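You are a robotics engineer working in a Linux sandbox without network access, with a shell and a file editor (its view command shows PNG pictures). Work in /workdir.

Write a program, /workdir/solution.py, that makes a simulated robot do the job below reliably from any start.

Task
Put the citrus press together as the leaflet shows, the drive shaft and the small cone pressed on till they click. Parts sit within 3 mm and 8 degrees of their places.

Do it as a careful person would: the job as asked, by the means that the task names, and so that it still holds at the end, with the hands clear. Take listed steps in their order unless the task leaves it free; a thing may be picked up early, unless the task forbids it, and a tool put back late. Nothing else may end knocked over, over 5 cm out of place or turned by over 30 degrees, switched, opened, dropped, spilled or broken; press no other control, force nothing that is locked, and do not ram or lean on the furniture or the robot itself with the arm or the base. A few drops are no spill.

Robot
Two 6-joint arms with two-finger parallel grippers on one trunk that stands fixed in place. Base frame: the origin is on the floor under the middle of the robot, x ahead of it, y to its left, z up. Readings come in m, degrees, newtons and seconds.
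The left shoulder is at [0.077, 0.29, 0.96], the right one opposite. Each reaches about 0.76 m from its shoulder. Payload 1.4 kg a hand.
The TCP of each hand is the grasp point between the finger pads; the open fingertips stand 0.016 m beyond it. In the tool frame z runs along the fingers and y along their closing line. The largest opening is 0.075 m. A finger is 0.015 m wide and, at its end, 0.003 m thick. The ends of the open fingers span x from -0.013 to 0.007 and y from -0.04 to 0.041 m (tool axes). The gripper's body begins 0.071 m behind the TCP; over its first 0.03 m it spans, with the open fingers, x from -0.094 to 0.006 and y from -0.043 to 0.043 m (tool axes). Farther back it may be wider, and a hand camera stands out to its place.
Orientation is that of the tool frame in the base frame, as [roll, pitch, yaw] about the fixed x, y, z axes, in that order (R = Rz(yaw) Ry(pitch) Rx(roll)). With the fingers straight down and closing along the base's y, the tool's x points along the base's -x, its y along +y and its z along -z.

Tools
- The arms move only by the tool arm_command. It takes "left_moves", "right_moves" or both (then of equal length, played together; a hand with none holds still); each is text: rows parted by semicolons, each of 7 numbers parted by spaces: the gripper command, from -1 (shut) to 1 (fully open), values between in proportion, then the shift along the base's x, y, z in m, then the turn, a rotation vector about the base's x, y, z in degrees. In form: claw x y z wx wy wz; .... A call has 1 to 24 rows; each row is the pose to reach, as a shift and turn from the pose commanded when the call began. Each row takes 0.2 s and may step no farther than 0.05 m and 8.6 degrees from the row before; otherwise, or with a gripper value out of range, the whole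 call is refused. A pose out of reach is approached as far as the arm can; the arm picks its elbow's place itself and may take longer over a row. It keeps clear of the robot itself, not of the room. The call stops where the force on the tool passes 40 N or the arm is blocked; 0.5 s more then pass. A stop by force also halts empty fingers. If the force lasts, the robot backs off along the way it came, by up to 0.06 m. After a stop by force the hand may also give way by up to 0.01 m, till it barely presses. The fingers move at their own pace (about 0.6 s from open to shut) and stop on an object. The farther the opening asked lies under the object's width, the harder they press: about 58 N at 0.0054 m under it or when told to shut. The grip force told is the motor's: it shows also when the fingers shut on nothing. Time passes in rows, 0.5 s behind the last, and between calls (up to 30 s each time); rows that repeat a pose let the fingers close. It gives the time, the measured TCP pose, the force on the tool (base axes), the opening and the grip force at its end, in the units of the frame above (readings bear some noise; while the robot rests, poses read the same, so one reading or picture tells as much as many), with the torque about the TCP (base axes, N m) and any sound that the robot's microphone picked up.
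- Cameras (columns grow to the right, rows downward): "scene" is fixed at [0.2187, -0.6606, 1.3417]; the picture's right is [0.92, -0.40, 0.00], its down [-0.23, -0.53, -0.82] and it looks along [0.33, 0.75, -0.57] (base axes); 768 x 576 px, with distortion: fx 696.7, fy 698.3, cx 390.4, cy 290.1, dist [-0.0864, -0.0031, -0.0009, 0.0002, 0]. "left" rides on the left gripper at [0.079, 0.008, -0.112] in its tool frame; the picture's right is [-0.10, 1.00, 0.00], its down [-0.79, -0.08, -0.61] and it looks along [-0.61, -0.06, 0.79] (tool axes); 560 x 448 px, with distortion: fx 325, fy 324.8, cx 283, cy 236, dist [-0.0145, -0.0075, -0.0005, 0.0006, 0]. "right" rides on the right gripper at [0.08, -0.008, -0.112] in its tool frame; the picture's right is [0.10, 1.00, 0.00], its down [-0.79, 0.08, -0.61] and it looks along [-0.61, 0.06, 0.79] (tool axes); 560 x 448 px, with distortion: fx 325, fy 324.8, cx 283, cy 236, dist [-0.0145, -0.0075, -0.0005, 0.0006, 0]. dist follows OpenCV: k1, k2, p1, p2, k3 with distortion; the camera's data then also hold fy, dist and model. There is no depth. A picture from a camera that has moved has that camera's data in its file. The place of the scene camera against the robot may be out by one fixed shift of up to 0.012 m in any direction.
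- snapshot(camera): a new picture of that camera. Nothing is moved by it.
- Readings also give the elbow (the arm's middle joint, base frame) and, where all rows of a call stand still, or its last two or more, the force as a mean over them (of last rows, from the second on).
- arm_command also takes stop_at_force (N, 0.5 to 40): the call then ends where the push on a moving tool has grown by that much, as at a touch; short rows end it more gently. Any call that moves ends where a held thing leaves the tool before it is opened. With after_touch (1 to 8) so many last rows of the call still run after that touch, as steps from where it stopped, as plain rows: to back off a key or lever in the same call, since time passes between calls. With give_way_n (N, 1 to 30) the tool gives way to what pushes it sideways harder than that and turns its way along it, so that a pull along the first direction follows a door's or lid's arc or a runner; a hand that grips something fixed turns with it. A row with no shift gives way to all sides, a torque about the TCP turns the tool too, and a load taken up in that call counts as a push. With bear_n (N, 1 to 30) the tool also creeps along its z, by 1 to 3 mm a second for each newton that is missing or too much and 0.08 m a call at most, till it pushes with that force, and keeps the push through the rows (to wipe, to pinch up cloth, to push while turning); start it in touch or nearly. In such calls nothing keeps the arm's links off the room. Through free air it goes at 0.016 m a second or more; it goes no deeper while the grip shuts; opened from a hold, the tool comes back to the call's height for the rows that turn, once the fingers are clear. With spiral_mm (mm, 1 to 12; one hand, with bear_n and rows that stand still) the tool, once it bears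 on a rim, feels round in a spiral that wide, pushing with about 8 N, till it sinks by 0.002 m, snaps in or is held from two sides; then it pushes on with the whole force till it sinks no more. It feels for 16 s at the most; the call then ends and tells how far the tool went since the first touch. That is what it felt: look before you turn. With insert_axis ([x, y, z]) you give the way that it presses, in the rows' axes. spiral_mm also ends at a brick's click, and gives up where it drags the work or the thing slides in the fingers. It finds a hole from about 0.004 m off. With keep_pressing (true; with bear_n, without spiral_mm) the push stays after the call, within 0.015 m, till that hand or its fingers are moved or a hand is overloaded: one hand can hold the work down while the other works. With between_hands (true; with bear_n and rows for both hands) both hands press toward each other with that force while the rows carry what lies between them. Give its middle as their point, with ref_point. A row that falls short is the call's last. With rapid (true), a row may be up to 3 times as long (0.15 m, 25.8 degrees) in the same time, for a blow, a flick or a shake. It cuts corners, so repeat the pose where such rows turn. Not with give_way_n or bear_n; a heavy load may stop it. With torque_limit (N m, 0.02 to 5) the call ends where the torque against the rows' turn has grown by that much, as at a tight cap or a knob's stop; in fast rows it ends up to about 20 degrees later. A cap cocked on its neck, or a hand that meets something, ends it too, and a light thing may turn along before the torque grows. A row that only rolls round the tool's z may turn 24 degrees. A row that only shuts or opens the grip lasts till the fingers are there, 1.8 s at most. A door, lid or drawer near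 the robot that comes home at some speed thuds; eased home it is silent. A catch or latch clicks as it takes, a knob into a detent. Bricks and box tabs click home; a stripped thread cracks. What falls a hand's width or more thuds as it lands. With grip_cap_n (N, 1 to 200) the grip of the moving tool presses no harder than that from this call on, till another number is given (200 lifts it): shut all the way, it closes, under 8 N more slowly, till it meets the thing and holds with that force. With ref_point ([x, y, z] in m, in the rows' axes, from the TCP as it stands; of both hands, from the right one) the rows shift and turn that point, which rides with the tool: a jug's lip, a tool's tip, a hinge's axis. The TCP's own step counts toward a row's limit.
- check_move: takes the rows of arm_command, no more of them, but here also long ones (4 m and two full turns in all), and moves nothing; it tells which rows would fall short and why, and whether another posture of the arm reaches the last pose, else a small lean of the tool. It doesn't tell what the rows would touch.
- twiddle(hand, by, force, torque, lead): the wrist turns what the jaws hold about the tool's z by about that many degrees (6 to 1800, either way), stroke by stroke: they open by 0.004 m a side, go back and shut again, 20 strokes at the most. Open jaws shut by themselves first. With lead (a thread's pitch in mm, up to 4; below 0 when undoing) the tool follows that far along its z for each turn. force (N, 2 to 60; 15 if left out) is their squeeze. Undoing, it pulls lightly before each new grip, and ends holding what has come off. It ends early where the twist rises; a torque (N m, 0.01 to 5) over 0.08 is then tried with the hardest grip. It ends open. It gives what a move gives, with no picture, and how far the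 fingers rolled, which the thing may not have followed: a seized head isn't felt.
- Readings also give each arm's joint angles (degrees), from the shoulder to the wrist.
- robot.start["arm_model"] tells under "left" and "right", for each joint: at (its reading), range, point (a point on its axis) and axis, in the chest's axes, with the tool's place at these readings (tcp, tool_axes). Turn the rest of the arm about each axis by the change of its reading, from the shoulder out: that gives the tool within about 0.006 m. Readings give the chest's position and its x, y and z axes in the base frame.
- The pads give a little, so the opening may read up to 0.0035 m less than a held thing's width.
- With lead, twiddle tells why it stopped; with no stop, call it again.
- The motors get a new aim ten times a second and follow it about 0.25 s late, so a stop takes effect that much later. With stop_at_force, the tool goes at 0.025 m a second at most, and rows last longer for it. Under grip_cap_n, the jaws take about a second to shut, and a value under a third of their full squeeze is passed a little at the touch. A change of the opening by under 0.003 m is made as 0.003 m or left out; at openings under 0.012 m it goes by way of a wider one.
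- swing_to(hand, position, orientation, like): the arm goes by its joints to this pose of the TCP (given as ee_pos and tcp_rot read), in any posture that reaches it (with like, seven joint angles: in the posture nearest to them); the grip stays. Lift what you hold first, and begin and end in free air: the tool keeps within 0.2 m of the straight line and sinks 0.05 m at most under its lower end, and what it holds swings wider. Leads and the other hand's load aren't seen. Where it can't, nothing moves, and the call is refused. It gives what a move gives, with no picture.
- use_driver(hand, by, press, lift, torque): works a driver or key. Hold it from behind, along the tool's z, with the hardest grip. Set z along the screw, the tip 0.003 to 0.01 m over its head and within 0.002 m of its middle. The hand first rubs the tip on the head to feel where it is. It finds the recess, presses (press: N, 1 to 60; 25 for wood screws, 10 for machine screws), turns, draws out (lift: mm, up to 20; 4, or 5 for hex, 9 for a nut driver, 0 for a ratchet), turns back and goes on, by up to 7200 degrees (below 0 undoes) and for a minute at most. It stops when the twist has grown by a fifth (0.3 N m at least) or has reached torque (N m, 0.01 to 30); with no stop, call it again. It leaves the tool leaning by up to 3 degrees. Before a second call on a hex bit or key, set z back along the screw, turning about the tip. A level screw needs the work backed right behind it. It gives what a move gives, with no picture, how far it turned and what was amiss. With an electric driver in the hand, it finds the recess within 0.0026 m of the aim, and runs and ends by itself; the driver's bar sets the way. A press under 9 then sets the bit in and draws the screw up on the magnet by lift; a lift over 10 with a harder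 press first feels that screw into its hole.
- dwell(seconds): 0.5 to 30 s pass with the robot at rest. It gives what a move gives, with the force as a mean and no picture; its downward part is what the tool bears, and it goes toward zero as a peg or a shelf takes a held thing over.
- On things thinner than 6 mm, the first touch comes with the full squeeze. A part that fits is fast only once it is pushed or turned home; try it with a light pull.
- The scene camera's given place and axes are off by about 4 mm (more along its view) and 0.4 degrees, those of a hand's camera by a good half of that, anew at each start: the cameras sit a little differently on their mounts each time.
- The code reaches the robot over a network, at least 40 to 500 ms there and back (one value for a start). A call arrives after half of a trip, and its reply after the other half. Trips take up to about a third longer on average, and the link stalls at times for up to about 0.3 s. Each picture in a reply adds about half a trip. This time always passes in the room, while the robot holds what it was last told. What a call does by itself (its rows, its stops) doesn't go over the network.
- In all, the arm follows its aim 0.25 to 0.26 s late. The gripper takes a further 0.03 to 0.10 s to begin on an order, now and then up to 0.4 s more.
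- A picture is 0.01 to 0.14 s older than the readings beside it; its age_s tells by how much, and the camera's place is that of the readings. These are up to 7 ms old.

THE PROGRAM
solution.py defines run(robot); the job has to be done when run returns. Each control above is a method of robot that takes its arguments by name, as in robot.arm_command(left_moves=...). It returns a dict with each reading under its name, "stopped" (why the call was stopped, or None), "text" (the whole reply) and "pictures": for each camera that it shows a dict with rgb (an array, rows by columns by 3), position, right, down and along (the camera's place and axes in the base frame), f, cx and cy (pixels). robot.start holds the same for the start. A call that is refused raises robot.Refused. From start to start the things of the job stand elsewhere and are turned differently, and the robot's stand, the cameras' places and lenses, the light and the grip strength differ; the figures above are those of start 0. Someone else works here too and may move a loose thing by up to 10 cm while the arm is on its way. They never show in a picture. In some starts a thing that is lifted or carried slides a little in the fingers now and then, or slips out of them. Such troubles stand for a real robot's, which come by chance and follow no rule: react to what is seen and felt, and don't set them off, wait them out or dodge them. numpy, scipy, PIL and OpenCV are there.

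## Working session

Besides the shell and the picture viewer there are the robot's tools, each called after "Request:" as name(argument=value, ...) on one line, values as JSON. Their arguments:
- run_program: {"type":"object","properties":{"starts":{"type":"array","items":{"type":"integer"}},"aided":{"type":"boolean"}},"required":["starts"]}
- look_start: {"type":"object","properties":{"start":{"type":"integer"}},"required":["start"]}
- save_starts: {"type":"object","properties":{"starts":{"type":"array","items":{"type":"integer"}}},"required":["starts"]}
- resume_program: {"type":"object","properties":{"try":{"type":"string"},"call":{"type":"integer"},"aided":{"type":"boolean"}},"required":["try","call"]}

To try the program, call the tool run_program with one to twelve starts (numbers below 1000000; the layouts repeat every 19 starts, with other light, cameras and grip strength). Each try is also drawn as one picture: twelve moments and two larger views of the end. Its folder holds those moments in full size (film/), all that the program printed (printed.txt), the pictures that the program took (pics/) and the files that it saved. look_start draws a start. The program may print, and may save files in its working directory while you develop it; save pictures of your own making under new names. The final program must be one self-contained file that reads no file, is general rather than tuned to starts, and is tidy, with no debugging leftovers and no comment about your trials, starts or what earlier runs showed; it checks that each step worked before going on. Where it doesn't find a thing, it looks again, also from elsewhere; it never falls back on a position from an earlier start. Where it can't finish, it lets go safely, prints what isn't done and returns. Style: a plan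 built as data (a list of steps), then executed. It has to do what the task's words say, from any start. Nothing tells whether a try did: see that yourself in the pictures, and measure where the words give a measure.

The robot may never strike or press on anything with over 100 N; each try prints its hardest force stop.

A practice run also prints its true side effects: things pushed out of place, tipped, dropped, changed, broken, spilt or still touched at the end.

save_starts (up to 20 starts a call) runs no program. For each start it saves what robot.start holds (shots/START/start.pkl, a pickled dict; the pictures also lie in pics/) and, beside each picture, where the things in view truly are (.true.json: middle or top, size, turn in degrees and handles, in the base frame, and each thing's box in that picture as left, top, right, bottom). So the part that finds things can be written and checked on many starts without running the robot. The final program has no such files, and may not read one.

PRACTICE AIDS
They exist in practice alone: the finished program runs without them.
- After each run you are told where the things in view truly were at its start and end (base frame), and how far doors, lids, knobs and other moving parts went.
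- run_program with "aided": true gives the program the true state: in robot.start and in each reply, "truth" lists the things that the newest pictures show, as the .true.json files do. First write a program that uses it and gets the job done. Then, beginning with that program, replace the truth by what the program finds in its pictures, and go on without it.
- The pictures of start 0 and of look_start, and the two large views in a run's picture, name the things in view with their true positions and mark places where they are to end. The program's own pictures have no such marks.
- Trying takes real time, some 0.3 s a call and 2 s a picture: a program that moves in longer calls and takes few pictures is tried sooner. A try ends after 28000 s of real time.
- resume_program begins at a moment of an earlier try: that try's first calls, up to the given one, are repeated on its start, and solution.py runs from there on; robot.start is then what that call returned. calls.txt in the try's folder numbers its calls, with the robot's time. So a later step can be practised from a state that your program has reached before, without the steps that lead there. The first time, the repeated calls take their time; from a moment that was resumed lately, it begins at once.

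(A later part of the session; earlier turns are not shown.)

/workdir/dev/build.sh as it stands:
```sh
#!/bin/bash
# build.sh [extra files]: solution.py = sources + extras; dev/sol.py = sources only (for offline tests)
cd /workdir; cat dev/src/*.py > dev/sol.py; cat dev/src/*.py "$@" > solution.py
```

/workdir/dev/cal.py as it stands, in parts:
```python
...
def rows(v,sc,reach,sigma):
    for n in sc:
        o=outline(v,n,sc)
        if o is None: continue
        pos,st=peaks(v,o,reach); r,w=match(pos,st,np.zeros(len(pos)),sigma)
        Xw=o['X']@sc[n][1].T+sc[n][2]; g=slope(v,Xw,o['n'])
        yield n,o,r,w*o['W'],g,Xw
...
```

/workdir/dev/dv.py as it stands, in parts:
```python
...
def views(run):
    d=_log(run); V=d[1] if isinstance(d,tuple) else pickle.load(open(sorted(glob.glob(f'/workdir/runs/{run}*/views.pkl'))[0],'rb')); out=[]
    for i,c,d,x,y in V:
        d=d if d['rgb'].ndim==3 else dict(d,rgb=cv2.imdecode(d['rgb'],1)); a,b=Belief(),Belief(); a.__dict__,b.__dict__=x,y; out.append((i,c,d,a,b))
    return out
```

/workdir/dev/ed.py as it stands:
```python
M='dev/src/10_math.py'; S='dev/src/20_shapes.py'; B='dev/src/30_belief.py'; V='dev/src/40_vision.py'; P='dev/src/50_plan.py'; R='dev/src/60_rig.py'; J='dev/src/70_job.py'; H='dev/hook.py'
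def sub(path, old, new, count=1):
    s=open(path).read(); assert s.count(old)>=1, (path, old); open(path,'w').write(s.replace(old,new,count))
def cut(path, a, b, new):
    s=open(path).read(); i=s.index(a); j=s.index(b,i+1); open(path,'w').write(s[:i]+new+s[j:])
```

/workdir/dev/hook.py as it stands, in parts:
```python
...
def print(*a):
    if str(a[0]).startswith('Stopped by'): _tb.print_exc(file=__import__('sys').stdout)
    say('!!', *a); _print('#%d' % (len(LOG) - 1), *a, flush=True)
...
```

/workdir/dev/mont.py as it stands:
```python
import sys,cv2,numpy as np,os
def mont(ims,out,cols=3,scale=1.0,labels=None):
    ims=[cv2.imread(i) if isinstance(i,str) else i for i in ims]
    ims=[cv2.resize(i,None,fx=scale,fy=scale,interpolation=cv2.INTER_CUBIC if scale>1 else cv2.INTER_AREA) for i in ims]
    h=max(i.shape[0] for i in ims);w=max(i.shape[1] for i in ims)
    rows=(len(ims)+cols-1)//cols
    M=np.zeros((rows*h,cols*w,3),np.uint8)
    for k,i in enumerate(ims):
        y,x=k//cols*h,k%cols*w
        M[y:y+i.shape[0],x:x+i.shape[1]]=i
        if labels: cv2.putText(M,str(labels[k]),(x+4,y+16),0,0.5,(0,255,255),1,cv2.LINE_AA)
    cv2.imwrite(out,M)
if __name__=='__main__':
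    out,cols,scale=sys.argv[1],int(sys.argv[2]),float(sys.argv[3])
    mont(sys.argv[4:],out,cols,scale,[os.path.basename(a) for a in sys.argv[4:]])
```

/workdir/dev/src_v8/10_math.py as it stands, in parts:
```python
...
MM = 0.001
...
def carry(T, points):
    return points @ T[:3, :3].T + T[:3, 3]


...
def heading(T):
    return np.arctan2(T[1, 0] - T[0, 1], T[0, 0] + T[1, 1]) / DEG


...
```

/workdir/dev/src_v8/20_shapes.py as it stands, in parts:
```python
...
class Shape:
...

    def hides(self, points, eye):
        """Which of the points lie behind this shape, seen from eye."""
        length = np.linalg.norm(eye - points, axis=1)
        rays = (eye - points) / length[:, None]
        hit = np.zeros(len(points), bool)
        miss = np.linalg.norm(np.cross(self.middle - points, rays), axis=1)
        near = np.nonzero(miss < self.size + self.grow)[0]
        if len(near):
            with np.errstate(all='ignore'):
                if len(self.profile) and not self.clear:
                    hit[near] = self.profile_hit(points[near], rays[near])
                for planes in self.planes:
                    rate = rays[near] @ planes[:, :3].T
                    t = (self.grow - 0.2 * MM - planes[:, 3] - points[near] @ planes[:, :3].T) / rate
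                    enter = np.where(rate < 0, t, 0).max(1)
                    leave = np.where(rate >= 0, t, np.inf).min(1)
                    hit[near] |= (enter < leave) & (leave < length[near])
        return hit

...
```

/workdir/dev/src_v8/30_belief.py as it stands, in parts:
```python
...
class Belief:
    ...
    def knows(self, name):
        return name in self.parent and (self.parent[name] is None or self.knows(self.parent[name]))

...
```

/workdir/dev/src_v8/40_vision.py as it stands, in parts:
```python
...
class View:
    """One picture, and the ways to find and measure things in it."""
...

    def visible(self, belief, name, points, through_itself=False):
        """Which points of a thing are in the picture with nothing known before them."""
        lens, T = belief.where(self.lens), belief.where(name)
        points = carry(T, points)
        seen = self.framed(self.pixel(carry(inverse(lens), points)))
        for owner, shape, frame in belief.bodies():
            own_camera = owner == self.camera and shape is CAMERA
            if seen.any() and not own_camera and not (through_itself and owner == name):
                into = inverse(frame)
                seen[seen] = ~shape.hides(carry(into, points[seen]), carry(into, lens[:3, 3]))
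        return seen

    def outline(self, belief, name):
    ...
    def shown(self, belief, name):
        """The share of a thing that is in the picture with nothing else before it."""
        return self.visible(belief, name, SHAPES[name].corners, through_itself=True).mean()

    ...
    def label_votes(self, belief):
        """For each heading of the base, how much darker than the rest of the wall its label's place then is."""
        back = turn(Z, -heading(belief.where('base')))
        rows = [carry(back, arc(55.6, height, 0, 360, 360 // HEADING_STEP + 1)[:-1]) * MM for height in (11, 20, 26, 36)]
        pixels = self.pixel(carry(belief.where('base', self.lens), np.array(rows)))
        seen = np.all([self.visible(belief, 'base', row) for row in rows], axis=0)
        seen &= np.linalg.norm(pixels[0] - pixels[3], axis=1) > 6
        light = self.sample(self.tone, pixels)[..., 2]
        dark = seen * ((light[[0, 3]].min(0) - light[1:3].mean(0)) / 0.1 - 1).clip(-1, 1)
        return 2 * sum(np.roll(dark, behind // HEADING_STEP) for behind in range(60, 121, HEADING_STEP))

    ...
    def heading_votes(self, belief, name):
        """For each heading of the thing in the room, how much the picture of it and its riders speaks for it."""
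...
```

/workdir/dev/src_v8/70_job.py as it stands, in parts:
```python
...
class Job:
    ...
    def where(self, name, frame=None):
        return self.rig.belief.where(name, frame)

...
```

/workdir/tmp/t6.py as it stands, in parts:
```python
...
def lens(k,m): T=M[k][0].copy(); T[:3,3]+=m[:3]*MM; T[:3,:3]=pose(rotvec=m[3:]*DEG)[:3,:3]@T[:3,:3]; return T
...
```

```bash
cd /workdir && PYTHONPATH=dev python - <<'E'
from ed import *
sub(S,'''    def hides(self, points, eye):
        """Which of the points lie behind this shape, seen from eye."""''','''    def hides(self, points, eye, through_glass=True):
        """Which of the points lie behind this shape, seen from eye."""''')
sub(S,"if len(self.profile) and not self.clear:","if len(self.profile) and not (self.clear and through_glass):")
sub(V,"def visible(self, belief, name, points, through_itself=False):","def visible(self, belief, name, points, through_itself=False, through_glass=True):")
sub(V,"~shape.hides(carry(into, points[seen]), carry(into, lens[:3, 3]))","~shape.hides(carry(into, points[seen]), carry(into, lens[:3, 3]), through_glass)")
sub(V,'''        seen = np.all([self.visible(belief, 'base', row) for row in rows], axis=0)
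        seen &= np.linalg.norm(pixels[0] - pixels[3], axis=1) > 6
''','''        seen = np.all([self.visible(belief, 'base', row, through_glass=False) for row in rows], axis=0)
        sight, outward = belief.where(self.lens, 'base')[:3, 3] - rows[1], rows[1] * (1, 1, 0) / (55.6 * MM)
        facing = (sight * outward).sum(1) / np.linalg.norm(sight, axis=1)
        seen &= (facing > 0.25) & (np.linalg.norm(pixels[0] - pixels[3], axis=1) > 6)
''')
E
dev/build.sh dev/hook.py; cat dev/src/70_job.py
```

```text
# ---------------------------------------------------------------- the job

NEEDED = ['base', 'shaft holder'] + [step.part for step in PLAN]
SWEEP = [(0.42, 0), (0.3, -0.13), (0.3, 0.08), (0.55, -0.15), (0.55, 0.08)]
HOVER = 14 * MM
ATTEMPTS = 9
CLEAR_LEAD, SURE_LEAD = 20, 80
SPUN = variance(0, 0, 0, 4)     # lets a picture correct a heading that earlier ones got wrong


@dataclass
class Target:
    """Where a held part is to go: a pose in a frame (None for the room), and the close fits on the way down."""
    frame: str
    local: np.ndarray
    gates: tuple = ()
    clicks: bool = False


def viewing_pose(target, distance, yaw, slant):
    """The TCP pose from which the hand's camera sees the target at that distance and slant from the vertical."""
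    sight = carry(turn(Z, yaw) @ turn(Y, -slant), -Z)
    return hand_pose(target - distance * sight, yaw, slant - 20) @ pose((-0.079, 0, 0.112))


class Job:
    def __init__(self, robot):
        self.rig = Rig(robot)
        self.done = []
        self.step = None
        self.failed = []            # (part, hand, yaw) of the grips that came to nothing
        self.sweeps = Counter()     # how often each thing was sought everywhere in vain
        self.sightings = Counter()  # in how many pictures each thing was seen
        self.heading_known = True
        self.origin = None          # where the part in hand was taken from
        self.grasp = None           # and how it was to be held

    def where(self, name, frame=None):
        return self.rig.belief.where(name, frame)

    def park(self, hand):
        goal = joints_for(hand, hand_pose((0.25, 0.45 * SIDE[hand], 0.97), 30 * SIDE[hand], 10))
        if np.abs(goal - self.rig.belief.joints[hand]).max() > 5:
            self.rig.travel(hand, goal)

    # ------------------------------------------------------------ finding things

    def missing(self):
        return [name for name in NEEDED if not self.rig.belief.knows(name) and name not in self.done]

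    def sought(self, name):
        """Whether to search a picture for a thing. The shaft looks like much else, so its holder comes first."""
        if name == 'yoghurt dome':
            return not self.step and not self.rig.belief.knows(name)
        return name in self.missing() and (name != 'drive shaft' or self.rig.belief.knows('shaft holder'))

    def perches(self, name):
        """Where a thing may be other than on the table."""
        knows, found = self.rig.belief.knows, []
        if name == 'drive shaft' and knows('shaft holder'):
            found.append(('shaft holder', pose(5 * MM * Z), variance(0.7, 0.3, 0.7, 8)))
        if self.step and name == self.step.part and self.origin and knows('base'):
            heights = np.arange(self.step.seat * MM, top_of(self.rig.belief, 'base') - TABLE + 6 * MM, 9 * MM)
            found += [('base', pose(height * Z), variance(2, 4, 6, 8)) for height in heights]
            if name == 'seal ring':
                found += [('base', pose(spot * MM), variance(7, 0.3, 1, 8)) for spot in arc(29, 50, 0, 315, 8)]
                found += [('base', pose(111 * MM * Z) @ turn(Z, yaw) @ turn(Y, 18), variance(2, 3, 7, 8))
                          for yaw in range(0, 360, 60)]        # cocked on the shaft's shoulder
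        return found

    def observe(self, view):
        """Takes in a picture: tracks the known things, notes those that are gone, and seeks the missing ones."""
        rig = self.rig
        seen = rig.track(view)
        for name, quality in seen.items():
            if quality >= TRACKED or rig.belief.parent.get(name, '') is not None:
                continue
            if view.bare(rig.belief, name) > 0.15 or name in LOOKALIKE and view.shown(rig.belief, name) > 0.7:
                seen[name] = rig.refit(view, name, LYING_LOOSE)
                if seen[name] < TRACKED and not rig.search(view, name) and view.bare(rig.belief, name) > 0.5:
                    rig.belief.forget(name)
                if name == 'shaft holder' and rig.belief.parent.get('drive shaft') == name:
                    rig.belief.forget('drive shaft')
        for name in SHARPNESS:
            if self.sought(name) and rig.search(view, name, self.perches(name)):
                seen[name] = 1.0
        clear = [name for name in rig.belief.things() if seen.get(name, 0) >= TRACKED]
        self.sightings.update(clear)
        for name in filter(HEADINGS.get, clear):
            if rig.belief.parent[name] not in (None, 'shaft holder'):
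                if name == self.step.part:
                    rig.align(view, name)
            elif name != 'base' or rig.lead(name) < SURE_LEAD and rig.belief.parent.get('jug') != name:
                rig.vote(view, name)
        self.enclose()
        return seen

    def enclose(self):
        """Sets the bounds round the things on the table. Once the work has begun they only grow."""
        rig = self.rig
        corners = [np.reshape(rig.bounds, (2, 2)).T] * bool(self.step)
        corners += [self.where(name)[:2, 3] + SHAPES[name].radius * np.array([[-1], [1]])
                    for name in NEEDED if rig.belief.parent.get(name, '') is None]
        if corners:
            (near, right), (far, left) = np.vstack(corners).min(0), np.vstack(corners).max(0)
            rig.bounds = near, far, right, left

    def view_from(self, hand, target):
        """Takes a hand's camera to a free place from which it sees the target, and looks."""
        rig, space = self.rig, self.rig.space(hand)
        for distance, yaw, slant in product((0.31, 0.38), (65, 50, 35, 80), (42, 35, 50, 28, 58, 66)):
            joints = rig.belief.reading_for(hand, viewing_pose(target, distance, -SIDE[hand] * yaw, slant))
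            if joint_room(joints) > 6 and space.slack(joints, FULL_OPENING) > 25 * MM:
                rig.travel(hand, joints)
                return self.observe(rig.look(hand))
        return {}

    def seek(self, *needed):
        """Looks from one place after another for what is missing; again and again only for what is needed."""
        def wanting():
            return [name for name in self.missing() if self.sweeps[name] < (3 if name in needed else 1)]

        busy = self.step and self.rig.holder(self.step.part)
        level = TABLE + (0.14 if self.done and 'base' in wanting() else 0.04)
        for spot in SWEEP:
            for hand in SIDE:
                if wanting() and hand != busy:
                    self.park(OTHER[hand])
                    self.view_from(hand, np.r_[spot, level])
            if wanting():
                self.observe(self.rig.look('scene'))
        self.sweeps = Counter({name: self.sweeps[name] + 1 for name in self.missing()})
        for name in set(needed) & set(self.missing()):
            raise Trouble(f'the {name} is nowhere to be seen')

    def go_round(self):
        """Looks at the base from both sides, which shows where its label is."""
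        for hand in SIDE:
            middle = self.where('base')[:3, 3] + 0.04 * Z
            self.park(OTHER[hand])
            self.rig.belief.loosen('base', SPUN)
            self.view_from(hand, middle)

    def survey(self):
        for camera in ('scene', 'left', 'right'):
            self.observe(View(camera, self.rig.robot.start['pictures'][camera]))
        if not self.rig.belief.knows('base'):
            self.seek('base')
        self.go_round()
        for name in NEEDED:
            if self.sightings[name] < 2:    # one picture may deceive
                self.rig.belief.forget(name)
        self.enclose()

    # ------------------------------------------------------------ taking a part

    def seat(self, spin=0):
        return Target('base', pose(self.step.seat * MM * Z, spin * DEG * Z), self.step.gates, self.step.clicks)

    def goal(self, target):
        return upright(self.where(target.frame) @ target.local)

    def headroom(self, target):
        """How far over the target a part hangs free."""
        if target.frame == 'base':
            return top_of(self.rig.belief, 'base') - self.goal(target)[2, 3] + HOVER
        return LIFT if target.frame else 2 * HOVER

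    def site(self, target):
        return Site(self.rig.belief, self.rig.bounds, self.step, self.goal(target), self.headroom(target))

    def present_place(self):
        frame = self.rig.belief.parent[self.step.part]
        return Target(frame, self.where(self.step.part, frame), (17,) if frame == 'shaft holder' else ())

    def sight(self, hand, expected):
        """Looks at the part that the hand is about to take."""
        part = self.step.part
        self.rig.belief.loosen(part, SPUN)
        seen = self.observe(self.rig.look(hand))
        if not self.rig.belief.knows(part) or any(self.rig.miss(part, expected)[[0, 2]] > (25, 25)):
            raise Trouble('it is not where it was')
        if seen.get(part, TRACKED) < 0.7 * TRACKED:
            self.rig.belief.forget(part)
            raise Trouble('it does not look as it should')

    def pick(self, move):
        rig, step, hand = self.rig, self.step, move.hand
        start = self.where(step.part)

        def stance(height):
            return raised(self.where(step.part) @ move.grasp, height)

        over = approach_height(rig.belief, step)
        self.failed.append((step.part, hand, heading(stance(0) @ turn(Y, 180))))
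        self.park(OTHER[hand])
        rig.opening[hand] = open_width(step)
        rig.travel(hand, rig.belief.reading_for(hand, stance(over + 28 * MM)))
        self.sight(hand, start)
        rig.bring(hand, hand, stance(over + 14 * MM), (1.5, 5, 1.5))
        rig.bring(hand, hand, stance(8 * MM), (3, 3, 2), 2)
        self.sight(hand, start)
        rig.bring(hand, hand, stance(0), (0.8, 0.9, 1.5))
        rig.set_fingers(hand, step.shut * MM)
        if abs(rig.belief.opening[hand] / MM + 1.5 - step.width) > 3.5:
            raise Trouble('the fingers missed it')
        place = self.present_place()
        self.origin, self.grasp = place if place.frame != 'base' else self.origin, move.grasp
        rig.votes.pop(step.part, None)
        rig.belief.grip(step.part, hand)
        if place.frame:
            rig.belief.loosen(place.frame, variance(1.5, 0, 0, 0))
            if not rig.thread(hand, step.part, self.goal(place), (self.headroom(place) - 10 * MM) / MM):
                raise Trouble('it is stuck')
        rig.rise(hand, 15 * MM if place.frame else LIFT)
        self.watch()

    def fetch(self, step):
        """Gets the part into a hand, in a grip from which it can go to its seat."""
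        rig = self.rig
        for _ in range(5):
            self.step = step
            self.seek(step.part, 'base')
            problem = rig.belief, rig.bounds, step, self.site(self.seat()), self.heading_known, self.failed
            move = next_move(*problem)
            if move.cost > 2 * AWKWARD:
                move = cheapest([move, *clearing_moves(*problem)])
            if move.cost == np.inf:
                rig.belief.forget(step.part)
                raise Trouble('no grip takes it to its seat')
            self.step = move.step
            self.pick(move)
            if move.stop is None:
                return
            self.put(Target(None, move.stop))
            self.failed = []
        raise Trouble('it is still not in a good grip')

    def watch(self):
        """Looks at the held part and what lies round it. Gives the quality with which each thing was seen."""
        rig, step = self.rig, self.step
        hand = rig.holder(step.part)
        rig.belief.loosen(step.part, rig.belief.sliding(step.part, 0.6, 0.8))
        view = rig.look(hand)
        seen = self.observe(view)
        quality = seen.get(step.part, 0)
        if quality < TRACKED:
            quality = rig.refit(view, step.part, rig.belief.sliding(step.part, 4, 8), (0, -12, 12, -24, 24))
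        empty = abs(rig.belief.opening[hand] / MM - step.width) > 6
        if empty or quality < TRACKED and step.shut and view.colour_fit(rig.belief, step.part) < 0.3:
            rig.belief.forget(step.part)
            raise Trouble('it slipped out of the fingers')
        return seen

    def inspect(self):
        """Shows the part's underside to the other hand's camera, to learn the socket's heading."""
        rig, part = self.rig, self.step.part
        hand = rig.holder(part)
        other, side = OTHER[hand], SIDE[hand]
        rig.travel(hand, rig.belief.reading_for(hand, hand_pose((0.37, 0.05 * side, 1.04), -65 * side, 76)))
        self.watch()
        for distance in (0.24, 0.28):
            tcp = hand_pose((0, 0, 0), 75 * side, 70)
            tcp[:3, 3] = self.where(part)[:3, 3] - carry(tcp @ rig.belief.local[other + ' lens'], distance * Z)
            rig.travel(other, rig.belief.reading_for(other, tcp))
            view = rig.look(other)
            spin = view.socket_heading(rig.belief, part) if rig.track(view).get(part, 0) >= TRACKED else None
            if spin is not None:
                rig.belief.respin(part, spin)
                self.heading_known = True
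                return self.park(other)
        self.park(other)
        raise Trouble('its socket cannot be made out')

    # ------------------------------------------------------------ placing a part

    def easiest(self, target, spins, grasp):
        """The target, turned by that one of the spins at which the grasp does best; None if none will do."""
        site, hand = self.site(target), self.rig.holder(self.step.part)
        cost, spin = min(((site.cost(hand, turn(Z, spin) @ grasp, -1.5 * MM), spin) for spin in spins), default=(np.inf, 0))
        return replace(target, local=target.local @ turn(Z, spin)) if cost < np.inf else None

    def aim(self, target, both=False):
        """Looks at the held part and at what it is to go on; with the other hand's camera too, if need be."""
        rig, part = self.rig, self.step.part
        marks = ['base'] + self.done if target.frame == 'base' else [target.frame] * bool(target.frame)
        expected = self.goal(target)
        qualities = [quality for name, quality in self.watch().items() if name in marks]
        if both or marks and max(qualities, default=0) < TRACKED:
            rig.belief.loosen(part, rig.belief.sliding(part, 5, 5))
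            seen = self.view_from(OTHER[rig.holder(part)], self.where(part)[:3, 3])
            qualities += [quality for name, quality in seen.items() if name in marks]
        if max(qualities, default=TRACKED) < TRACKED:
            rig.belief.forget(target.frame)
        shift, spin = np.linalg.norm(gap(expected, self.goal(target)).reshape(2, 3), axis=1)
        if shift > 25 * MM or spin > 15 * DEG:
            raise Trouble(f'the {target.frame} is not where it was')

    def pass_gate(self, target, gate):
        """Lines the part up over a close fit and leads it in."""
        rig, step, part = self.rig, self.step, self.step.part
        hand = rig.holder(part)
        for again in (False, True):
            rig.thread(hand, part, self.goal(target), gate + RUN_UP)
            self.aim(target, both=again or step.shut)
            if tilt(self.where(part)) > 9:
                raise Trouble('it has turned between the fingers')
            if rig.glide(hand, part, self.goal(target), gate, gently=step.shut):
                return
            rig.wiggle(hand, part, 10 * (step.period > TURN))
            if rig.miss(part, self.goal(target))[1] < gate - 5:
                return
            rig.ease(hand)
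        raise Trouble('it does not find its way in')

    def push_home(self, target):
        """Presses harder and harder till the part clicks, or sits if it has no catch."""
        rig, part = self.rig, self.step.part
        hand = rig.holder(part)

        def over():
            return rig.miss(part, self.goal(target))[1]

        if not rig.thread(hand, part, self.goal(target), 3) and over() > 7 and target.frame:
            rig.ease(hand)
            gate = over()
            if self.step.shut:      # a ring that binds on the shaft slides down it once it is let go
                self.watch()
                gate = target.gates[-1]
                if over() < gate - 10:
                    return
            self.pass_gate(target, gate)
            rig.thread(hand, part, self.goal(target), 3)
        stance, point = rig.belief.joints[hand], carry(self.where(part), self.step.tip * MM * Z)
        with suppress(Trouble):
            for force in (4, 10, 16, 21, 26, 31) if target.clicks else (4, 8, 12):
                rig.press(hand, stance, point, force)
                if (rig.clicked if target.clicks else over() < 1.5) or rig.miss(part, self.goal(target))[0] > 10:
                    break
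        home = over() < (1.5 if target.frame else 8)
        with suppress(Trouble):
            rig.ease(hand)
        if target.frame:
            rig.belief.loosen(target.frame, variance(1, 0, 0, 0.5))
        if not home and not target.clicks:
            self.watch()
            home = over() < 2.5
        if not (rig.clicked if target.clicks else home):
            raise Trouble('it does not go home')

    def put(self, target):
        """Carries the held part to the target, seats it and lets go."""
        rig, step = self.rig, self.step
        hand = rig.holder(step.part)
        self.park(OTHER[hand])
        hover = raised(self.goal(target), self.headroom(target))
        rig.travel(hand, rig.belief.reading_for(hand, hover @ self.where(hand, step.part)))
        self.aim(target)
        rig.bring(hand, step.part, raised(self.goal(target), self.headroom(target)), (2, 5, 2), 3)
        rig.clicked = False
        for gate in target.gates:
            self.pass_gate(target, gate)
        self.push_home(target)
        spin = heading(inverse(self.goal(target)) @ self.where(step.part))
        doubt = variance(0.5, 2, 2, 3) if target.frame else variance(2.5, 0.2, 0.1, 3)
        rig.belief.put(step.part, target.frame, target.local @ turn(Z, spin), doubt)
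        rig.set_fingers(hand, open_width(step))
        self.withdraw(hand)

    def withdraw(self, hand):
        """Lifts a hand, with its load, clear of what it stands at."""
        rig, tcp = self.rig, self.where(hand)
        lowest = min([tcp[2, 3] - 18 * MM] + [self.where(name)[2, 3] for name in NEEDED if rig.holder(name) == hand])
        tops = [self.where(name)[2, 3] + SHAPES[name].height for name in rig.belief.things() if not rig.holder(name)
                and np.linalg.norm(self.where(name)[:2, 3] - tcp[:2, 3]) < SHAPES[name].radius + 50 * MM]
        rig.rise(hand, max(tops + [TABLE + 50 * MM]) + 25 * MM - lowest)

    def seated(self):
        """Whether the part is believed to sit in its place."""
        step = self.step
        if self.rig.belief.parent.get(step.part) != 'base':
            return False
        T = self.where(step.part, 'base')
        askew = abs(wrap(heading(T), step.period)) if step.period > TURN else 0
        return np.hypot(*T[:2, 3]) < 2.5 * MM and abs(T[2, 3] / MM - step.seat) < 2.5 and tilt(T) < 5 and askew < 6

    def check(self, hand):
        """Looks whether the part sits, if need be from elsewhere too."""
        rig, part = self.rig, self.step.part
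        seen = self.observe(rig.look(hand))
        if self.step.period == 360:     # the fingers hide its heading
            seen = {}
        for viewer in (OTHER[hand], hand):
            if self.step.clicks or seen.get(part, 0) >= TRACKED and self.seated():
                return
            if rig.belief.knows(part):
                self.park(OTHER[viewer])
                seen = self.view_from(viewer, self.where(part)[:3, 3])
        if seen.get(part, 0) < TRACKED:
            rig.belief.forget(part)
        if not self.seated():
            raise Trouble('it does not sit in its place')

    def place_aside(self, grasp):
        """Where the held part can be set down in this grasp: where it was taken from, or on a free spot."""
        rig = self.rig
        spots = [Target(None, spot) for spot in free_spots(rig.belief, rig.bounds, self.step.part)]
        for target in [self.origin] + spots:
            if target.frame is None or rig.belief.knows(target.frame):
                target = self.easiest(target, YAWS if target.frame else YAWS[self.site(target).roomy()], grasp)
                if target:
                    return target
        return None

    def set_aside(self):
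        target = self.place_aside(self.where(self.rig.holder(self.step.part), self.step.part))
        if target:
            self.put(target)
        else:
            self.lay_down()

    def lay_down(self):
        """Lowers the held part till it rests and lets go, however it lies between the fingers by now."""
        rig, part = self.rig, self.step.part
        hand = rig.holder(part)
        with suppress(Trouble):
            if target := self.place_aside(self.grasp):
                hover = raised(self.goal(target) @ self.grasp, self.headroom(target) + HOVER)
                rig.travel(hand, rig.belief.reading_for(hand, hover))
        with suppress(Trouble):
            rig.thread(hand, hand, self.where(hand), (TABLE - self.where(part)[2, 3]) / MM)
            rig.ease(hand)
        rig.belief.forget(part)
        rig.set_fingers(hand, open_width(self.step))
        self.withdraw(hand)

    def mount(self):
        """Puts the held part in its seat and checks it."""
        step = self.step
        hand = self.rig.holder(step.part)
        self.seek('base')
        if step.period == 360 and self.rig.lead('base') < CLEAR_LEAD:
            self.go_round()
        if step.socket:
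            self.inspect()
        target = self.easiest(self.seat(), range(0, 360, step.period), self.where(hand, step.part))
        if target is None:
            self.set_aside()
            raise Trouble('it needs another grip')
        self.put(target)
        self.check(hand)

    # ------------------------------------------------------------ working through the plan

    def recover(self):
        """After trouble, gets both hands free of whatever they touch."""
        rig = self.rig
        for hand in SIDE:
            if self.where(hand)[2, 3] < TABLE + 0.22:
                rig.ease(hand)
                if rig.holder(self.step.part) != hand:
                    rig.set_fingers(hand, open_width(self.step))
                try:
                    self.withdraw(hand)
                except Trouble:     # it may be caught under the robot's stand
                    rig.slide(hand, np.r_[20 * MM * X, 0, 0, 0])
                    self.withdraw(hand)
        if rig.holder(self.step.part):
            self.watch()

    def carry_out(self, step):
        """Works at one step till it is seen to be done. Gives whether it is."""
        self.step, self.failed, self.origin, self.heading_known = step, [], None, not step.socket
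        self.rig.clicked = False
        for attempt in range(ATTEMPTS):
            try:
                if attempt:
                    self.recover()
                    if self.step is not step and self.rig.holder(self.step.part):
                        self.set_aside()
                    self.step = step
                    self.seek(step.part, 'base')
                if self.rig.holder(step.part) or not (self.rig.clicked if step.clicks else self.seated()):
                    if not self.rig.holder(step.part):
                        self.fetch(step)
                    self.mount()
                self.done.append(step.part)
                return True
            except Trouble as trouble:
                print(f'{step.part}: {trouble}')
        return False

    def finish(self):
        """Sets down what is still held, and clears both hands."""
        if self.step and self.step.part not in self.done:
            with suppress(Trouble):
                self.recover()
            for let_go in (self.set_aside, self.lay_down):
                with suppress(Trouble):
                    if self.rig.holder(self.step.part):
                        let_go()
        for hand in SIDE:
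            with suppress(Trouble):
                self.park(hand)


def run(robot):
    job = Job(robot)
    try:
        with suppress(Trouble):
            job.survey()
        for step in PLAN:
            if not job.carry_out(step):
                break
    except Exception as error:      # whatever went wrong, the hands still have to let go
        print(f'Stopped by {error!r}')
    job.finish()
    left = [step.part for step in PLAN if step.part not in job.done]
    print('Not done: ' + ', '.join(left) if left else 'The citrus press is together.')
```

```bash
cd /workdir && cat dev/src/60_rig.py; cat dev/dv.py; nproc
```

```text
# ---------------------------------------------------------------- the robot

RUN_UP = 14     # mm


def fell_short(text):
    """Whether a reply tells of a row that the arm missed by more than a trifle."""
    return any(float(metres) > 0.002 or float(degrees) > 3
               for metres, degrees in re.findall(r'short by ([\d.]+) m and ([\d.]+) degrees', text))


class Rig:
    """Moves the arms and takes pictures, and keeps the belief up to date with both."""

    def __init__(self, robot):
        self.robot, self.reading = robot, robot.start
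        self.belief = first_belief(robot.start)
        self.command = {hand: read_pose(robot.start, hand) for hand in SIDE}
        self.opening = dict.fromkeys(SIDE, FULL_OPENING)
        self.bounds = 0.3, 0.5, -0.1, 0.1
        self.votes = {}
        self.clicked = False

    def space(self, hand):
        return Space(self.belief, self.bounds, hand)

    def holder(self, name):
        parent = self.belief.parent.get(name)
        return parent if parent in SIDE else None

    def play(self, hand, poses):
        """Commands the TCP through poses, given as they would be read."""
        claw = 2 * self.opening[hand] / FULL_OPENING - 1
        while poses:
            rows = [np.r_[claw, gap(self.command[hand], T) / (1, 1, 1, DEG, DEG, DEG)] for T in poses[:24]]
            moves = '; '.join(' '.join(f'{value:.5f}' for value in row) for row in rows)
            width = self.belief.opening[hand]
            try:
                self.reading = self.robot.arm_command(**{hand + '_moves': moves})
            except self.robot.Refused as refusal:
                raise Trouble(f'a move was refused: {refusal}') from refusal
            for side in SIDE:
                self.belief.follow(side, read_pose(self.reading, side), self.reading[side + '_grip_width'])
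            self.clicked |= any(sound in str(self.reading.get('heard')) for sound in ('snap', 'click'))
            stop = self.reading['stopped'] or fell_short(self.reading['text']) and 'the arm cannot get there'
            self.command[hand] = read_pose(self.reading, hand) if stop else poses[len(rows) - 1]
            # A soft part that only eases its press on the pads is reported lost, though the fingers stay as they were.
            false_alarm = stop and re.search(r'row (\d+).*left the tool', stop)
            if stop and not (false_alarm and self.belief.opening[hand] > width - 3 * MM):
                raise Trouble(stop)
            poses = poses[int(false_alarm[1]) - 1 if stop else 24:]

    def set_fingers(self, hand, opening):
        self.opening[hand] = opening
        self.play(hand, [self.command[hand]] * 6)

    def drive(self, hand, goal, stride, rest=1):
        """Takes the command straight to the given joint readings, and rests there for so many rows."""
        path = between(hand, joints_for(hand, self.command[hand]), goal, stride)
        poses = [link_poses(hand, joints)[-1] for joints in path]
        self.play(hand, poses + poses[-1:] * rest)

    def travel(self, hand, goal):
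        """Takes the arm to the given joint readings over everything in the way."""
        space = self.space(hand)
        opening = max(self.belief.opening[hand], self.opening[hand])
        way, slack = space.route(goal, opening)
        if slack < min(0, space.slack(way[0], opening)) - 3 * MM:
            raise Trouble(f'there is no free way for the {hand} arm')
        for corner in way[1:]:
            if np.abs(corner - self.belief.joints[hand]).max() > 1:
                self.drive(hand, corner, (22 if space.load else 35) * MM)

    def slide(self, hand, step, stride=10 * MM):
        """Moves the TCP straight by a true shift and turn."""
        goal = self.belief.reading_for(hand, moved(self.belief.where(hand), step))
        whole = gap(read_pose(self.reading, hand), link_poses(hand, goal)[-1])
        count = int(max(np.linalg.norm(whole[:3]) / stride, np.linalg.norm(whole[3:]) / (3 * DEG))) + 1
        self.play(hand, [moved(self.command[hand], share * whole) for share in np.r_[np.arange(1, count + 1) / count, 1]])

    def rise(self, hand, height):
        """Takes the hand straight up, as far as its joints let it."""
        tcp = self.belief.where(hand)
        heights = [h for h in np.linspace(height, 0, 9) if joint_room(self.belief.reading_for(hand, raised(tcp, h))) > 0]
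        if heights and heights[0] > MM:
            self.slide(hand, np.r_[heights[0] * Z, 0, 0, 0])

    def miss(self, name, goal):
        """How far a frame is from a pose: sideways and upward in mm, and turned in degrees."""
        step = gap(goal, self.belief.where(name))
        return np.array([np.linalg.norm(step[:2]) / MM, step[2] / MM, np.linalg.norm(step[3:]) / DEG])

    def way_to(self, hand, name, goal):
        """The hand's shift and turn that takes the named frame, its own or its load's, to the goal."""
        return gap(self.belief.where(hand), goal @ self.belief.where(hand, name))

    def bring(self, hand, name, goal, within, tries=4):
        """Corrects the soft arm till the frame is at the goal. A height that is good enough is left as it is."""
        for _ in range(tries):
            miss = self.miss(name, goal)
            if all(np.abs(miss) <= within):
                break
            self.slide(hand, self.way_to(hand, name, raised(goal, miss[1] * MM * (abs(miss[1]) <= within[1]))))

    def strain(self, hand):
        """How far the command lies beyond where the hand has got to."""
        return gap(read_pose(self.reading, hand), self.command[hand])

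    def thread(self, hand, name, goal, height, stride=10, patience=14):
        """Moves a frame along the upright through the goal, to a height over it (all in mm).

        Gives False if it is held up, with the command farther ahead than the patience allows.
        """
        sense = np.sign(height - self.miss(name, goal)[1])
        while (left := sense * (height - (now := self.miss(name, goal)[1]))) > 1:
            strain = self.strain(hand)
            if sense * strain[2] / MM > patience + 4 * (sense > 0):
                return False
            steering = 0.6 * self.way_to(hand, name, raised(goal, now * MM))
            if np.linalg.norm(strain[:2]) > 6 * MM or np.linalg.norm(strain[3:]) > 3.2 * DEG:
                steering = -0.2 * strain * (1, 1, 0, 1, 1, 1)
            advance = min(max(left - 5, min(left + 0.5, 5)), stride)
            self.slide(hand, steering + np.r_[sense * advance * MM * Z, 0, 0, 0], 5 * MM)
        return True

    def glide(self, hand, name, goal, gate, gently):
        """Leads a frame into a close fit at the height gate. Gives False if it is held up.

        A joint that starts from rest sticks and throws the tool aside, so the fit is met on the
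        move, after a run-up in which the aim settles.
        """
        for again in range(3):
            if again:
                self.thread(hand, name, goal, gate + RUN_UP)
            self.thread(hand, name, goal, gate + 3, 3)
            if all(self.miss(name, goal)[[0, 2]] < (0.6, 1.2)):
                break
        patience = np.clip(4 - self.strain(hand)[2] / MM, 7, 12) if gently else 14
        return self.thread(hand, name, goal, gate - 6, 3 if gently else 4, patience)

    def wiggle(self, hand, name, twist):
        """Circles a held thing on the rim that it rests on, and twists it to and fro, to let it drop in."""
        grasp = self.belief.where(hand, name)
        middle = self.command[hand] @ inverse(grasp)
        swell = np.r_[np.linspace(0.2, 1, 20), 0.6, 0.3, 0, 0]
        self.play(hand, [pose(7 * MM * size * np.array([np.cos(k), np.sin(k), 0])) @ middle
                         @ turn(Z, twist * size * np.sin(0.7 * k)) @ grasp for k, size in enumerate(swell)])

    def press(self, hand, stance, point, force):
        """Pushes straight down at a point, with the arm at the joint readings stance.

        The wrist is far softer than the shoulder, so a command that merely lies deeper would shove
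        the work sideways. Each joint is sent as far beyond its place as the force bends it.
        """
        twists = joint_twists(hand, link_poses(hand, stance + self.belief.joint_errors(hand)))
        bend = twists @ np.r_[-Z, np.cross(point, -Z)] * force / STIFFNESS
        self.drive(hand, (stance + bend).clip(JOINT_LOW, JOINT_HIGH), 8 * MM, rest=3)

    def ease(self, hand):
        """Takes the strain off the arm, which would plunge on letting go."""
        self.drive(hand, joints_for(hand, raised(read_pose(self.reading, hand), 2 * MM)), 20 * MM)

    def look(self, camera):
        return View(camera, self.robot.snapshot(camera=camera)['pictures'][camera])

    def track(self, view):
        """Fits all known things to a picture. Gives the quality for each one that should be in it."""
        belief = self.belief
        if view.camera in SIDE and view.camera not in map(self.holder, belief.things()):
            fitted, quality = view.fit(belief, view.camera)
            belief = fitted if quality and quality > TRACKED else belief
        outlines = {name: view.outline(belief, name) for name in belief.things()}
        names = sorted((name for name in outlines if outlines[name]),
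                       key=lambda name: -outlines[name].weights.sum() * SHARPNESS[name] ** 3)
        best = None
        for first in range(min(3, len(names))):
            result, seen = belief, {}
            for name in 2 * (names[first:] + names[:first]):
                if seen.get(name, 0) < TRACKED:
                    fitted, quality = view.fit(result, name)
                    seen[name] = quality or 0.0
                    result = fitted if seen[name] >= TRACKED else result
            good = [quality for quality in seen.values() if quality >= TRACKED]
            if best is None or sum(good) > best[0]:
                best = sum(good), result, seen
            if len(good) >= min(3, 0.6 * len(names)) and np.mean(good) > 0.8:
                break
        _, self.belief, seen = best or (0, belief, {})
        return seen

    def refit(self, view, name, doubt, pivots=(0,)):
        """Fits a thing again on the guess that it has shifted, or pivoted between the pads. Gives the quality."""
        results = []
        for pivot in pivots:
            trial = self.belief.copy()
            trial.local[name] = PINCH @ turn(Y, pivot) @ inverse(PINCH) @ trial.local[name]
            trial.loosen(name, doubt)
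            fitted, quality = view.fit(trial, name)
            results.append((fitted, (quality or 0.0) * view.colour_fit(fitted, name)))
        fitted, quality = max(results, key=lambda result: result[1])
        if quality >= TRACKED:
            self.belief = fitted
        return quality

    def vote(self, view, name):
        """Counts what a picture tells of a thing's heading, and turns the belief if it is outvoted."""
        self.votes[name] = self.votes.get(name, 0) + view.heading_votes(self.belief, name)
        error = wrap(self.votes[name].argmax() * HEADING_STEP - heading(self.belief.where(name)), HEADINGS[name][0])
        if abs(error) > 1.5 * HEADING_STEP:
            self.belief.respin(name, error)
            self.belief.loosen(name, variance(0.5, 0, 0, 6))
            self.refit(view, name, variance(0, 0, 0, 0))

    def align(self, view, name):
        """Turns the belief of a thing if the picture clearly shows it spun a little, as it may between the fingers."""
        angles = np.r_[0, np.arange(-24, 24.1, 1.5)]
        scores = view.spin_scores(self.belief, name, angles)
        if scores.max() > max(scores[0], 0) + 20:
            self.belief.respin(name, angles[scores.argmax()])
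            self.refit(view, name, variance(0, 0, 0, 1))

    def lead(self, name):
        """By how many votes the best heading of a thing leads those a quarter or a half turn from it."""
        votes = self.votes.get(name, np.zeros(4))
        quarters = np.roll(votes, -votes.argmax())[::len(votes) // 4]
        return quarters[0] - quarters[1:].max()

    def search(self, view, name, perches=()):
        """Seeks a thing in one picture: all over the table, and on the perches (parent, pose, doubt)."""
        belief = self.belief.copy()
        belief.forget(name)
        results = [view.try_at(belief, name, *perch) for perch in perches] + [view.find(belief, name)]
        fitted, quality = max(results, key=lambda result: result[1] or 0)
        if not quality or quality < FOUND:
            return False
        self.belief = fitted
        self.votes.pop(name, None)
        return True


import sys,time,pickle,glob,json; sys.path.insert(0,'/workdir/dev')
from sol import *
from mont import mont
np.set_printoptions(precision=4, suppress=True, linewidth=200)
TN={'citrus press base':'base','juice jug':'jug','pulp strainer':'strainer','pulp wiper':'wiper','clear dome':'yoghurt dome'}
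import functools
@functools.lru_cache(2)
def _log(run): return pickle.load(open(sorted(glob.glob(f'/workdir/runs/{run}*/log.pkl'))[0],'rb'))
def load(run): d=_log(run); return d[0] if isinstance(d,tuple) else d
def truth_of(lst): return {TN.get(t['name'],t['name']):t for t in lst}
def shot(s):
    st=pickle.load(open(f'/workdir/shots/{s}/start.pkl','rb')); T={}
    for f in glob.glob(f'/workdir/shots/{s}/pics/*.true.json'):
        d=json.load(open(f)); T.update(truth_of(d if isinstance(d,list) else d.get('things',d.get('truth',[]))))
    return st,T
def draw(v,b,names=None,around=None,size=500,zoom=None,flip=True):
    names=names or b.things()+([v.camera] if v.camera in SIDE else [])
    f=-1 if v.camera in SIDE and flip else 1; h,w=v.image.shape[:2]
    if around is None: k=(zoom or 1); dim=(int(w*k),int(h*k)); c=np.array([w-1,h-1])/2
    else:
        P=v.pixel(carry(b.where(around,v.lens),SHAPES[around].skin(0.005))); lo,hi=P.min(0),P.max(0); c=(lo+hi)/2; k=zoom or size/((hi-lo).max()*1.15+14); dim=(size,size)
    k*=f; M=np.array([[k,0,dim[0]/2-k*c[0]],[0,k,dim[1]/2-k*c[1]]])
    im=cv2.warpAffine(np.ascontiguousarray(v.data['rgb'][:,:,::-1]),M,dim,flags=cv2.INTER_CUBIC)
    for n in names:
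        if n=='-': continue
        o=v.outline(b,n)
        if o is None: continue
        for p in o.pixels@M[:,:2].T+M[:,2]: cv2.circle(im,tuple(np.int32(p*16)),16 if abs(k)>1.6 else 8,(255,0,255) if n not in('seal ring','wiper') else (255,255,0),-1,cv2.LINE_AA,4)
    return im
ORDER=['base','strainer','large cone','wiper','seal ring','small cone','shaft holder','drive shaft','jug','dust cover','yoghurt dome']
def frames(L,b):
    """yields views in order, following the readings in belief holder b[0]"""
    for i,(n,kw,o) in enumerate(L):
        if 'left_ee_pos' in o:
            for h in SIDE: b[0].follow(h,read_pose(o,h),o[h+'_grip_width'])
        for c,p in o.get('pictures',{}).items(): yield i,View(c,p),truth_of(o.get('truth',[]))
def short(n): return n.split()[-1][:3]+n[0]
def true_belief(s):
    st,T=shot(s); b=first_belief(st)
    for n,t in T.items():
        if n in SHAPES:
            P=pose([*t['centre'][:2],TABLE+(0.005 if n=='drive shaft' else 0)],Z*t['yaw']*DEG)
            b.put(n,None,P@pose(-0.005*X) if n=='jug' else P,LYING_LOOSE)
    c=[(b.where(n)[:2,3],SHAPES[n].radius) for n in b.things() if n!='yoghurt dome']
    return b,(min(p[0]-r for p,r in c),max(p[0]+r for p,r in c),min(p[1]-r for p,r in c),max(p[1]+r for p,r in c))
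def views(run):
    d=_log(run); V=d[1] if isinstance(d,tuple) else pickle.load(open(sorted(glob.glob(f'/workdir/runs/{run}*/views.pkl'))[0],'rb')); out=[]
    for i,c,d,x,y in V:
        d=d if d['rgb'].ndim==3 else dict(d,rgb=cv2.imdecode(d['rgb'],1)); a,b=Belief(),Belief(); a.__dict__,b.__dict__=x,y; out.append((i,c,d,a,b))
    return out
2
```

```bash
cd /workdir && cat > tmp/lv4.py <<'E'
import sys,os; sys.path.insert(0,'/workdir/dev')
from dv import *
from multiprocessing import Pool
def one(run):
    V=views(run); true=[heading(y.where('base')) for i,c,d,x,y in V if y.parent.get('jug')=='base' and y.knows('base')]
    if not true or run=='019_start86': return run,None
    q=(int(round(true[0]/5))+np.arange(4)*18)%72; tot=0; tl=0; out=[]
    for i,c,d,x,y in V:
        if not y.knows('base'): continue
        if y.parent.get('jug') in('base','left','right'): break
        v=View(c,d); o=v.outline(y,'base')
        if o is None or v.shown(y,'base')<0.3: continue
        l=v.label_votes(y); tl=tl+l; tot=tot+v.heading_votes(y,'base')
        out.append((i,tot[q[0]]-tot[q[1:]].max(),l[q[0]]-l[q[1:]].max()))
    return run,out
if __name__=='__main__':
    runs=[os.path.basename(p) for p in sorted(glob.glob('/workdir/runs/01[789]_*')+glob.glob('/workdir/runs/020_*'))]
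    with Pool(2) as p:
        for run,out in p.imap(one,runs):
            if out: 
                s=int(run.split('start')[1]); sv=[x[1] for x in out if x[0]<=8]
                print(run,'L%d'%(s%19),'survey %.0f'%(sv[-1] if sv else 0),'min %.0f'%min(x[1] for x in out[len(sv)-1:]),'end %.0f'%out[-1][1],'worst single label %.0f'%min(x[2] for x in out),flush=True)
E
time python tmp/lv4.py
```

```text
017_start22 L3 survey 46 min 46 end 59 worst single label 0
017_start25 L6 survey 39 min 39 end 95 worst single label 0
017_start30 L11 survey 26 min 26 end 88 worst single label 0
017_start35 L16 survey 47 min 47 end 87 worst single label 0
017_start38 L0 survey 38 min 38 end 104 worst single label 0
017_start40 L2 survey 48 min 48 end 96 worst single label 0
017_start43 L5 survey 69 min 69 end 104 worst single label 0
017_start46 L8 survey 33 min 33 end 40 worst single label 0
017_start48 L10 survey 45 min 45 end 66 worst single label 0
017_start50 L12 survey 42 min 42 end 90 worst single label 0
017_start56 L18 survey 61 min 54 end 74 worst single label 0
017_start65 L8 survey 40 min 39 end 69 worst single label 0
018_start58 L1 survey 60 min 60 end 60 worst single label 0
018_start60 L3 survey 45 min 43 end 43 worst single label 0
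018_start61 L4 survey 62 min 62 end 85 worst single label 0
018_start62 L5 survey 28 min 24 end 24 worst single label 0
018_start64 L7 survey 54 min 54 end 168 worst single label 0
018_start66 L9 survey 39 min 39 end 91 worst single label 0
018_start68 L11 survey 24 min 24 end 135 worst single label 0
018_start70 L13 survey 52 min 52 end 110 worst single label 0
018_start71 L14 survey 61 min 51 end 59 worst single label 0
018_start72 L15 survey 35 min 35 end 82 worst single label 0
018_start74 L17 survey 19 min 19 end 78 worst single label 0
018_start75 L18 survey 18 min 18 end 24 worst single label 0
019_start77 L1 survey 52 min 52 end 52 worst single label 0
019_start78 L2 survey 50 min 50 end 99 worst single label 0
019_start79 L3 survey 36 min 33 end 33 worst single label 0
019_start80 L4 survey 35 min 35 end 63 worst single label 0
019_start81 L5 survey 25 min 25 end 96 worst single label 0
019_start82 L6 survey 31 min 31 end 90 worst single label 0
019_start83 L7 survey 54 min 54 end 136 worst single label 0
019_start84 L8 survey 30 min 30 end 35 worst single label 0
019_start85 L9 survey 38 min 38 end 89 worst single label 0
019_start87 L11 survey 20 min 20 end 56 worst single label 0
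020_start76 L0 survey 55 min 55 end 96 worst single label 0
020_start83 L7 survey 54 min 54 end 135 worst single label 0
020_start86 L10 survey 14 min 14 end 38 worst single label 0
020_start88 L12 survey 28 min 28 end 42 worst single label 0
020_start89 L13 survey 51 min 51 end 129 worst single label 0
020_start90 L14 survey 56 min 56 end 76 worst single label 0
020_start91 L15 survey 36 min 36 end 76 worst single label 0
020_start92 L16 survey 43 min 43 end 56 worst single label 0
020_start93 L17 survey 12 min 12 end 77 worst single label 0
020_start94 L18 survey 64 min 64 end 68 worst single label 0
020_start95 L0 survey 49 min 49 end 86 worst single label 0
020_start96 L1 survey 48 min 48 end 48 worst single label 0
real	2m25.156s
user	4m45.523s
sys	0m1.544s
```

```bash
cd /workdir && cp -r dev/src dev/src_v9 && dev/build.sh && python -c "import solution; print('ok')" && wc -l solution.py && grep -n "open(\|pickle\|truth\|import" solution.py; awk 'length>125' solution.py | head
```

```text
ok
1946 solution.py
8:import copy
9:import re
10:from collections import Counter
11:from contextlib import suppress
12:from dataclasses import dataclass, replace
13:from functools import cached_property
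14:from itertools import product
16:import cv2
17:import numpy as np
18:from scipy.spatial import ConvexHull
19:from scipy.spatial.transform import Rotation
        gx, gy, (nx, ny) = self.gx[rows, columns], self.gy[rows, columns], normals.T.astype(np.float32)[..., None, None, None]
```

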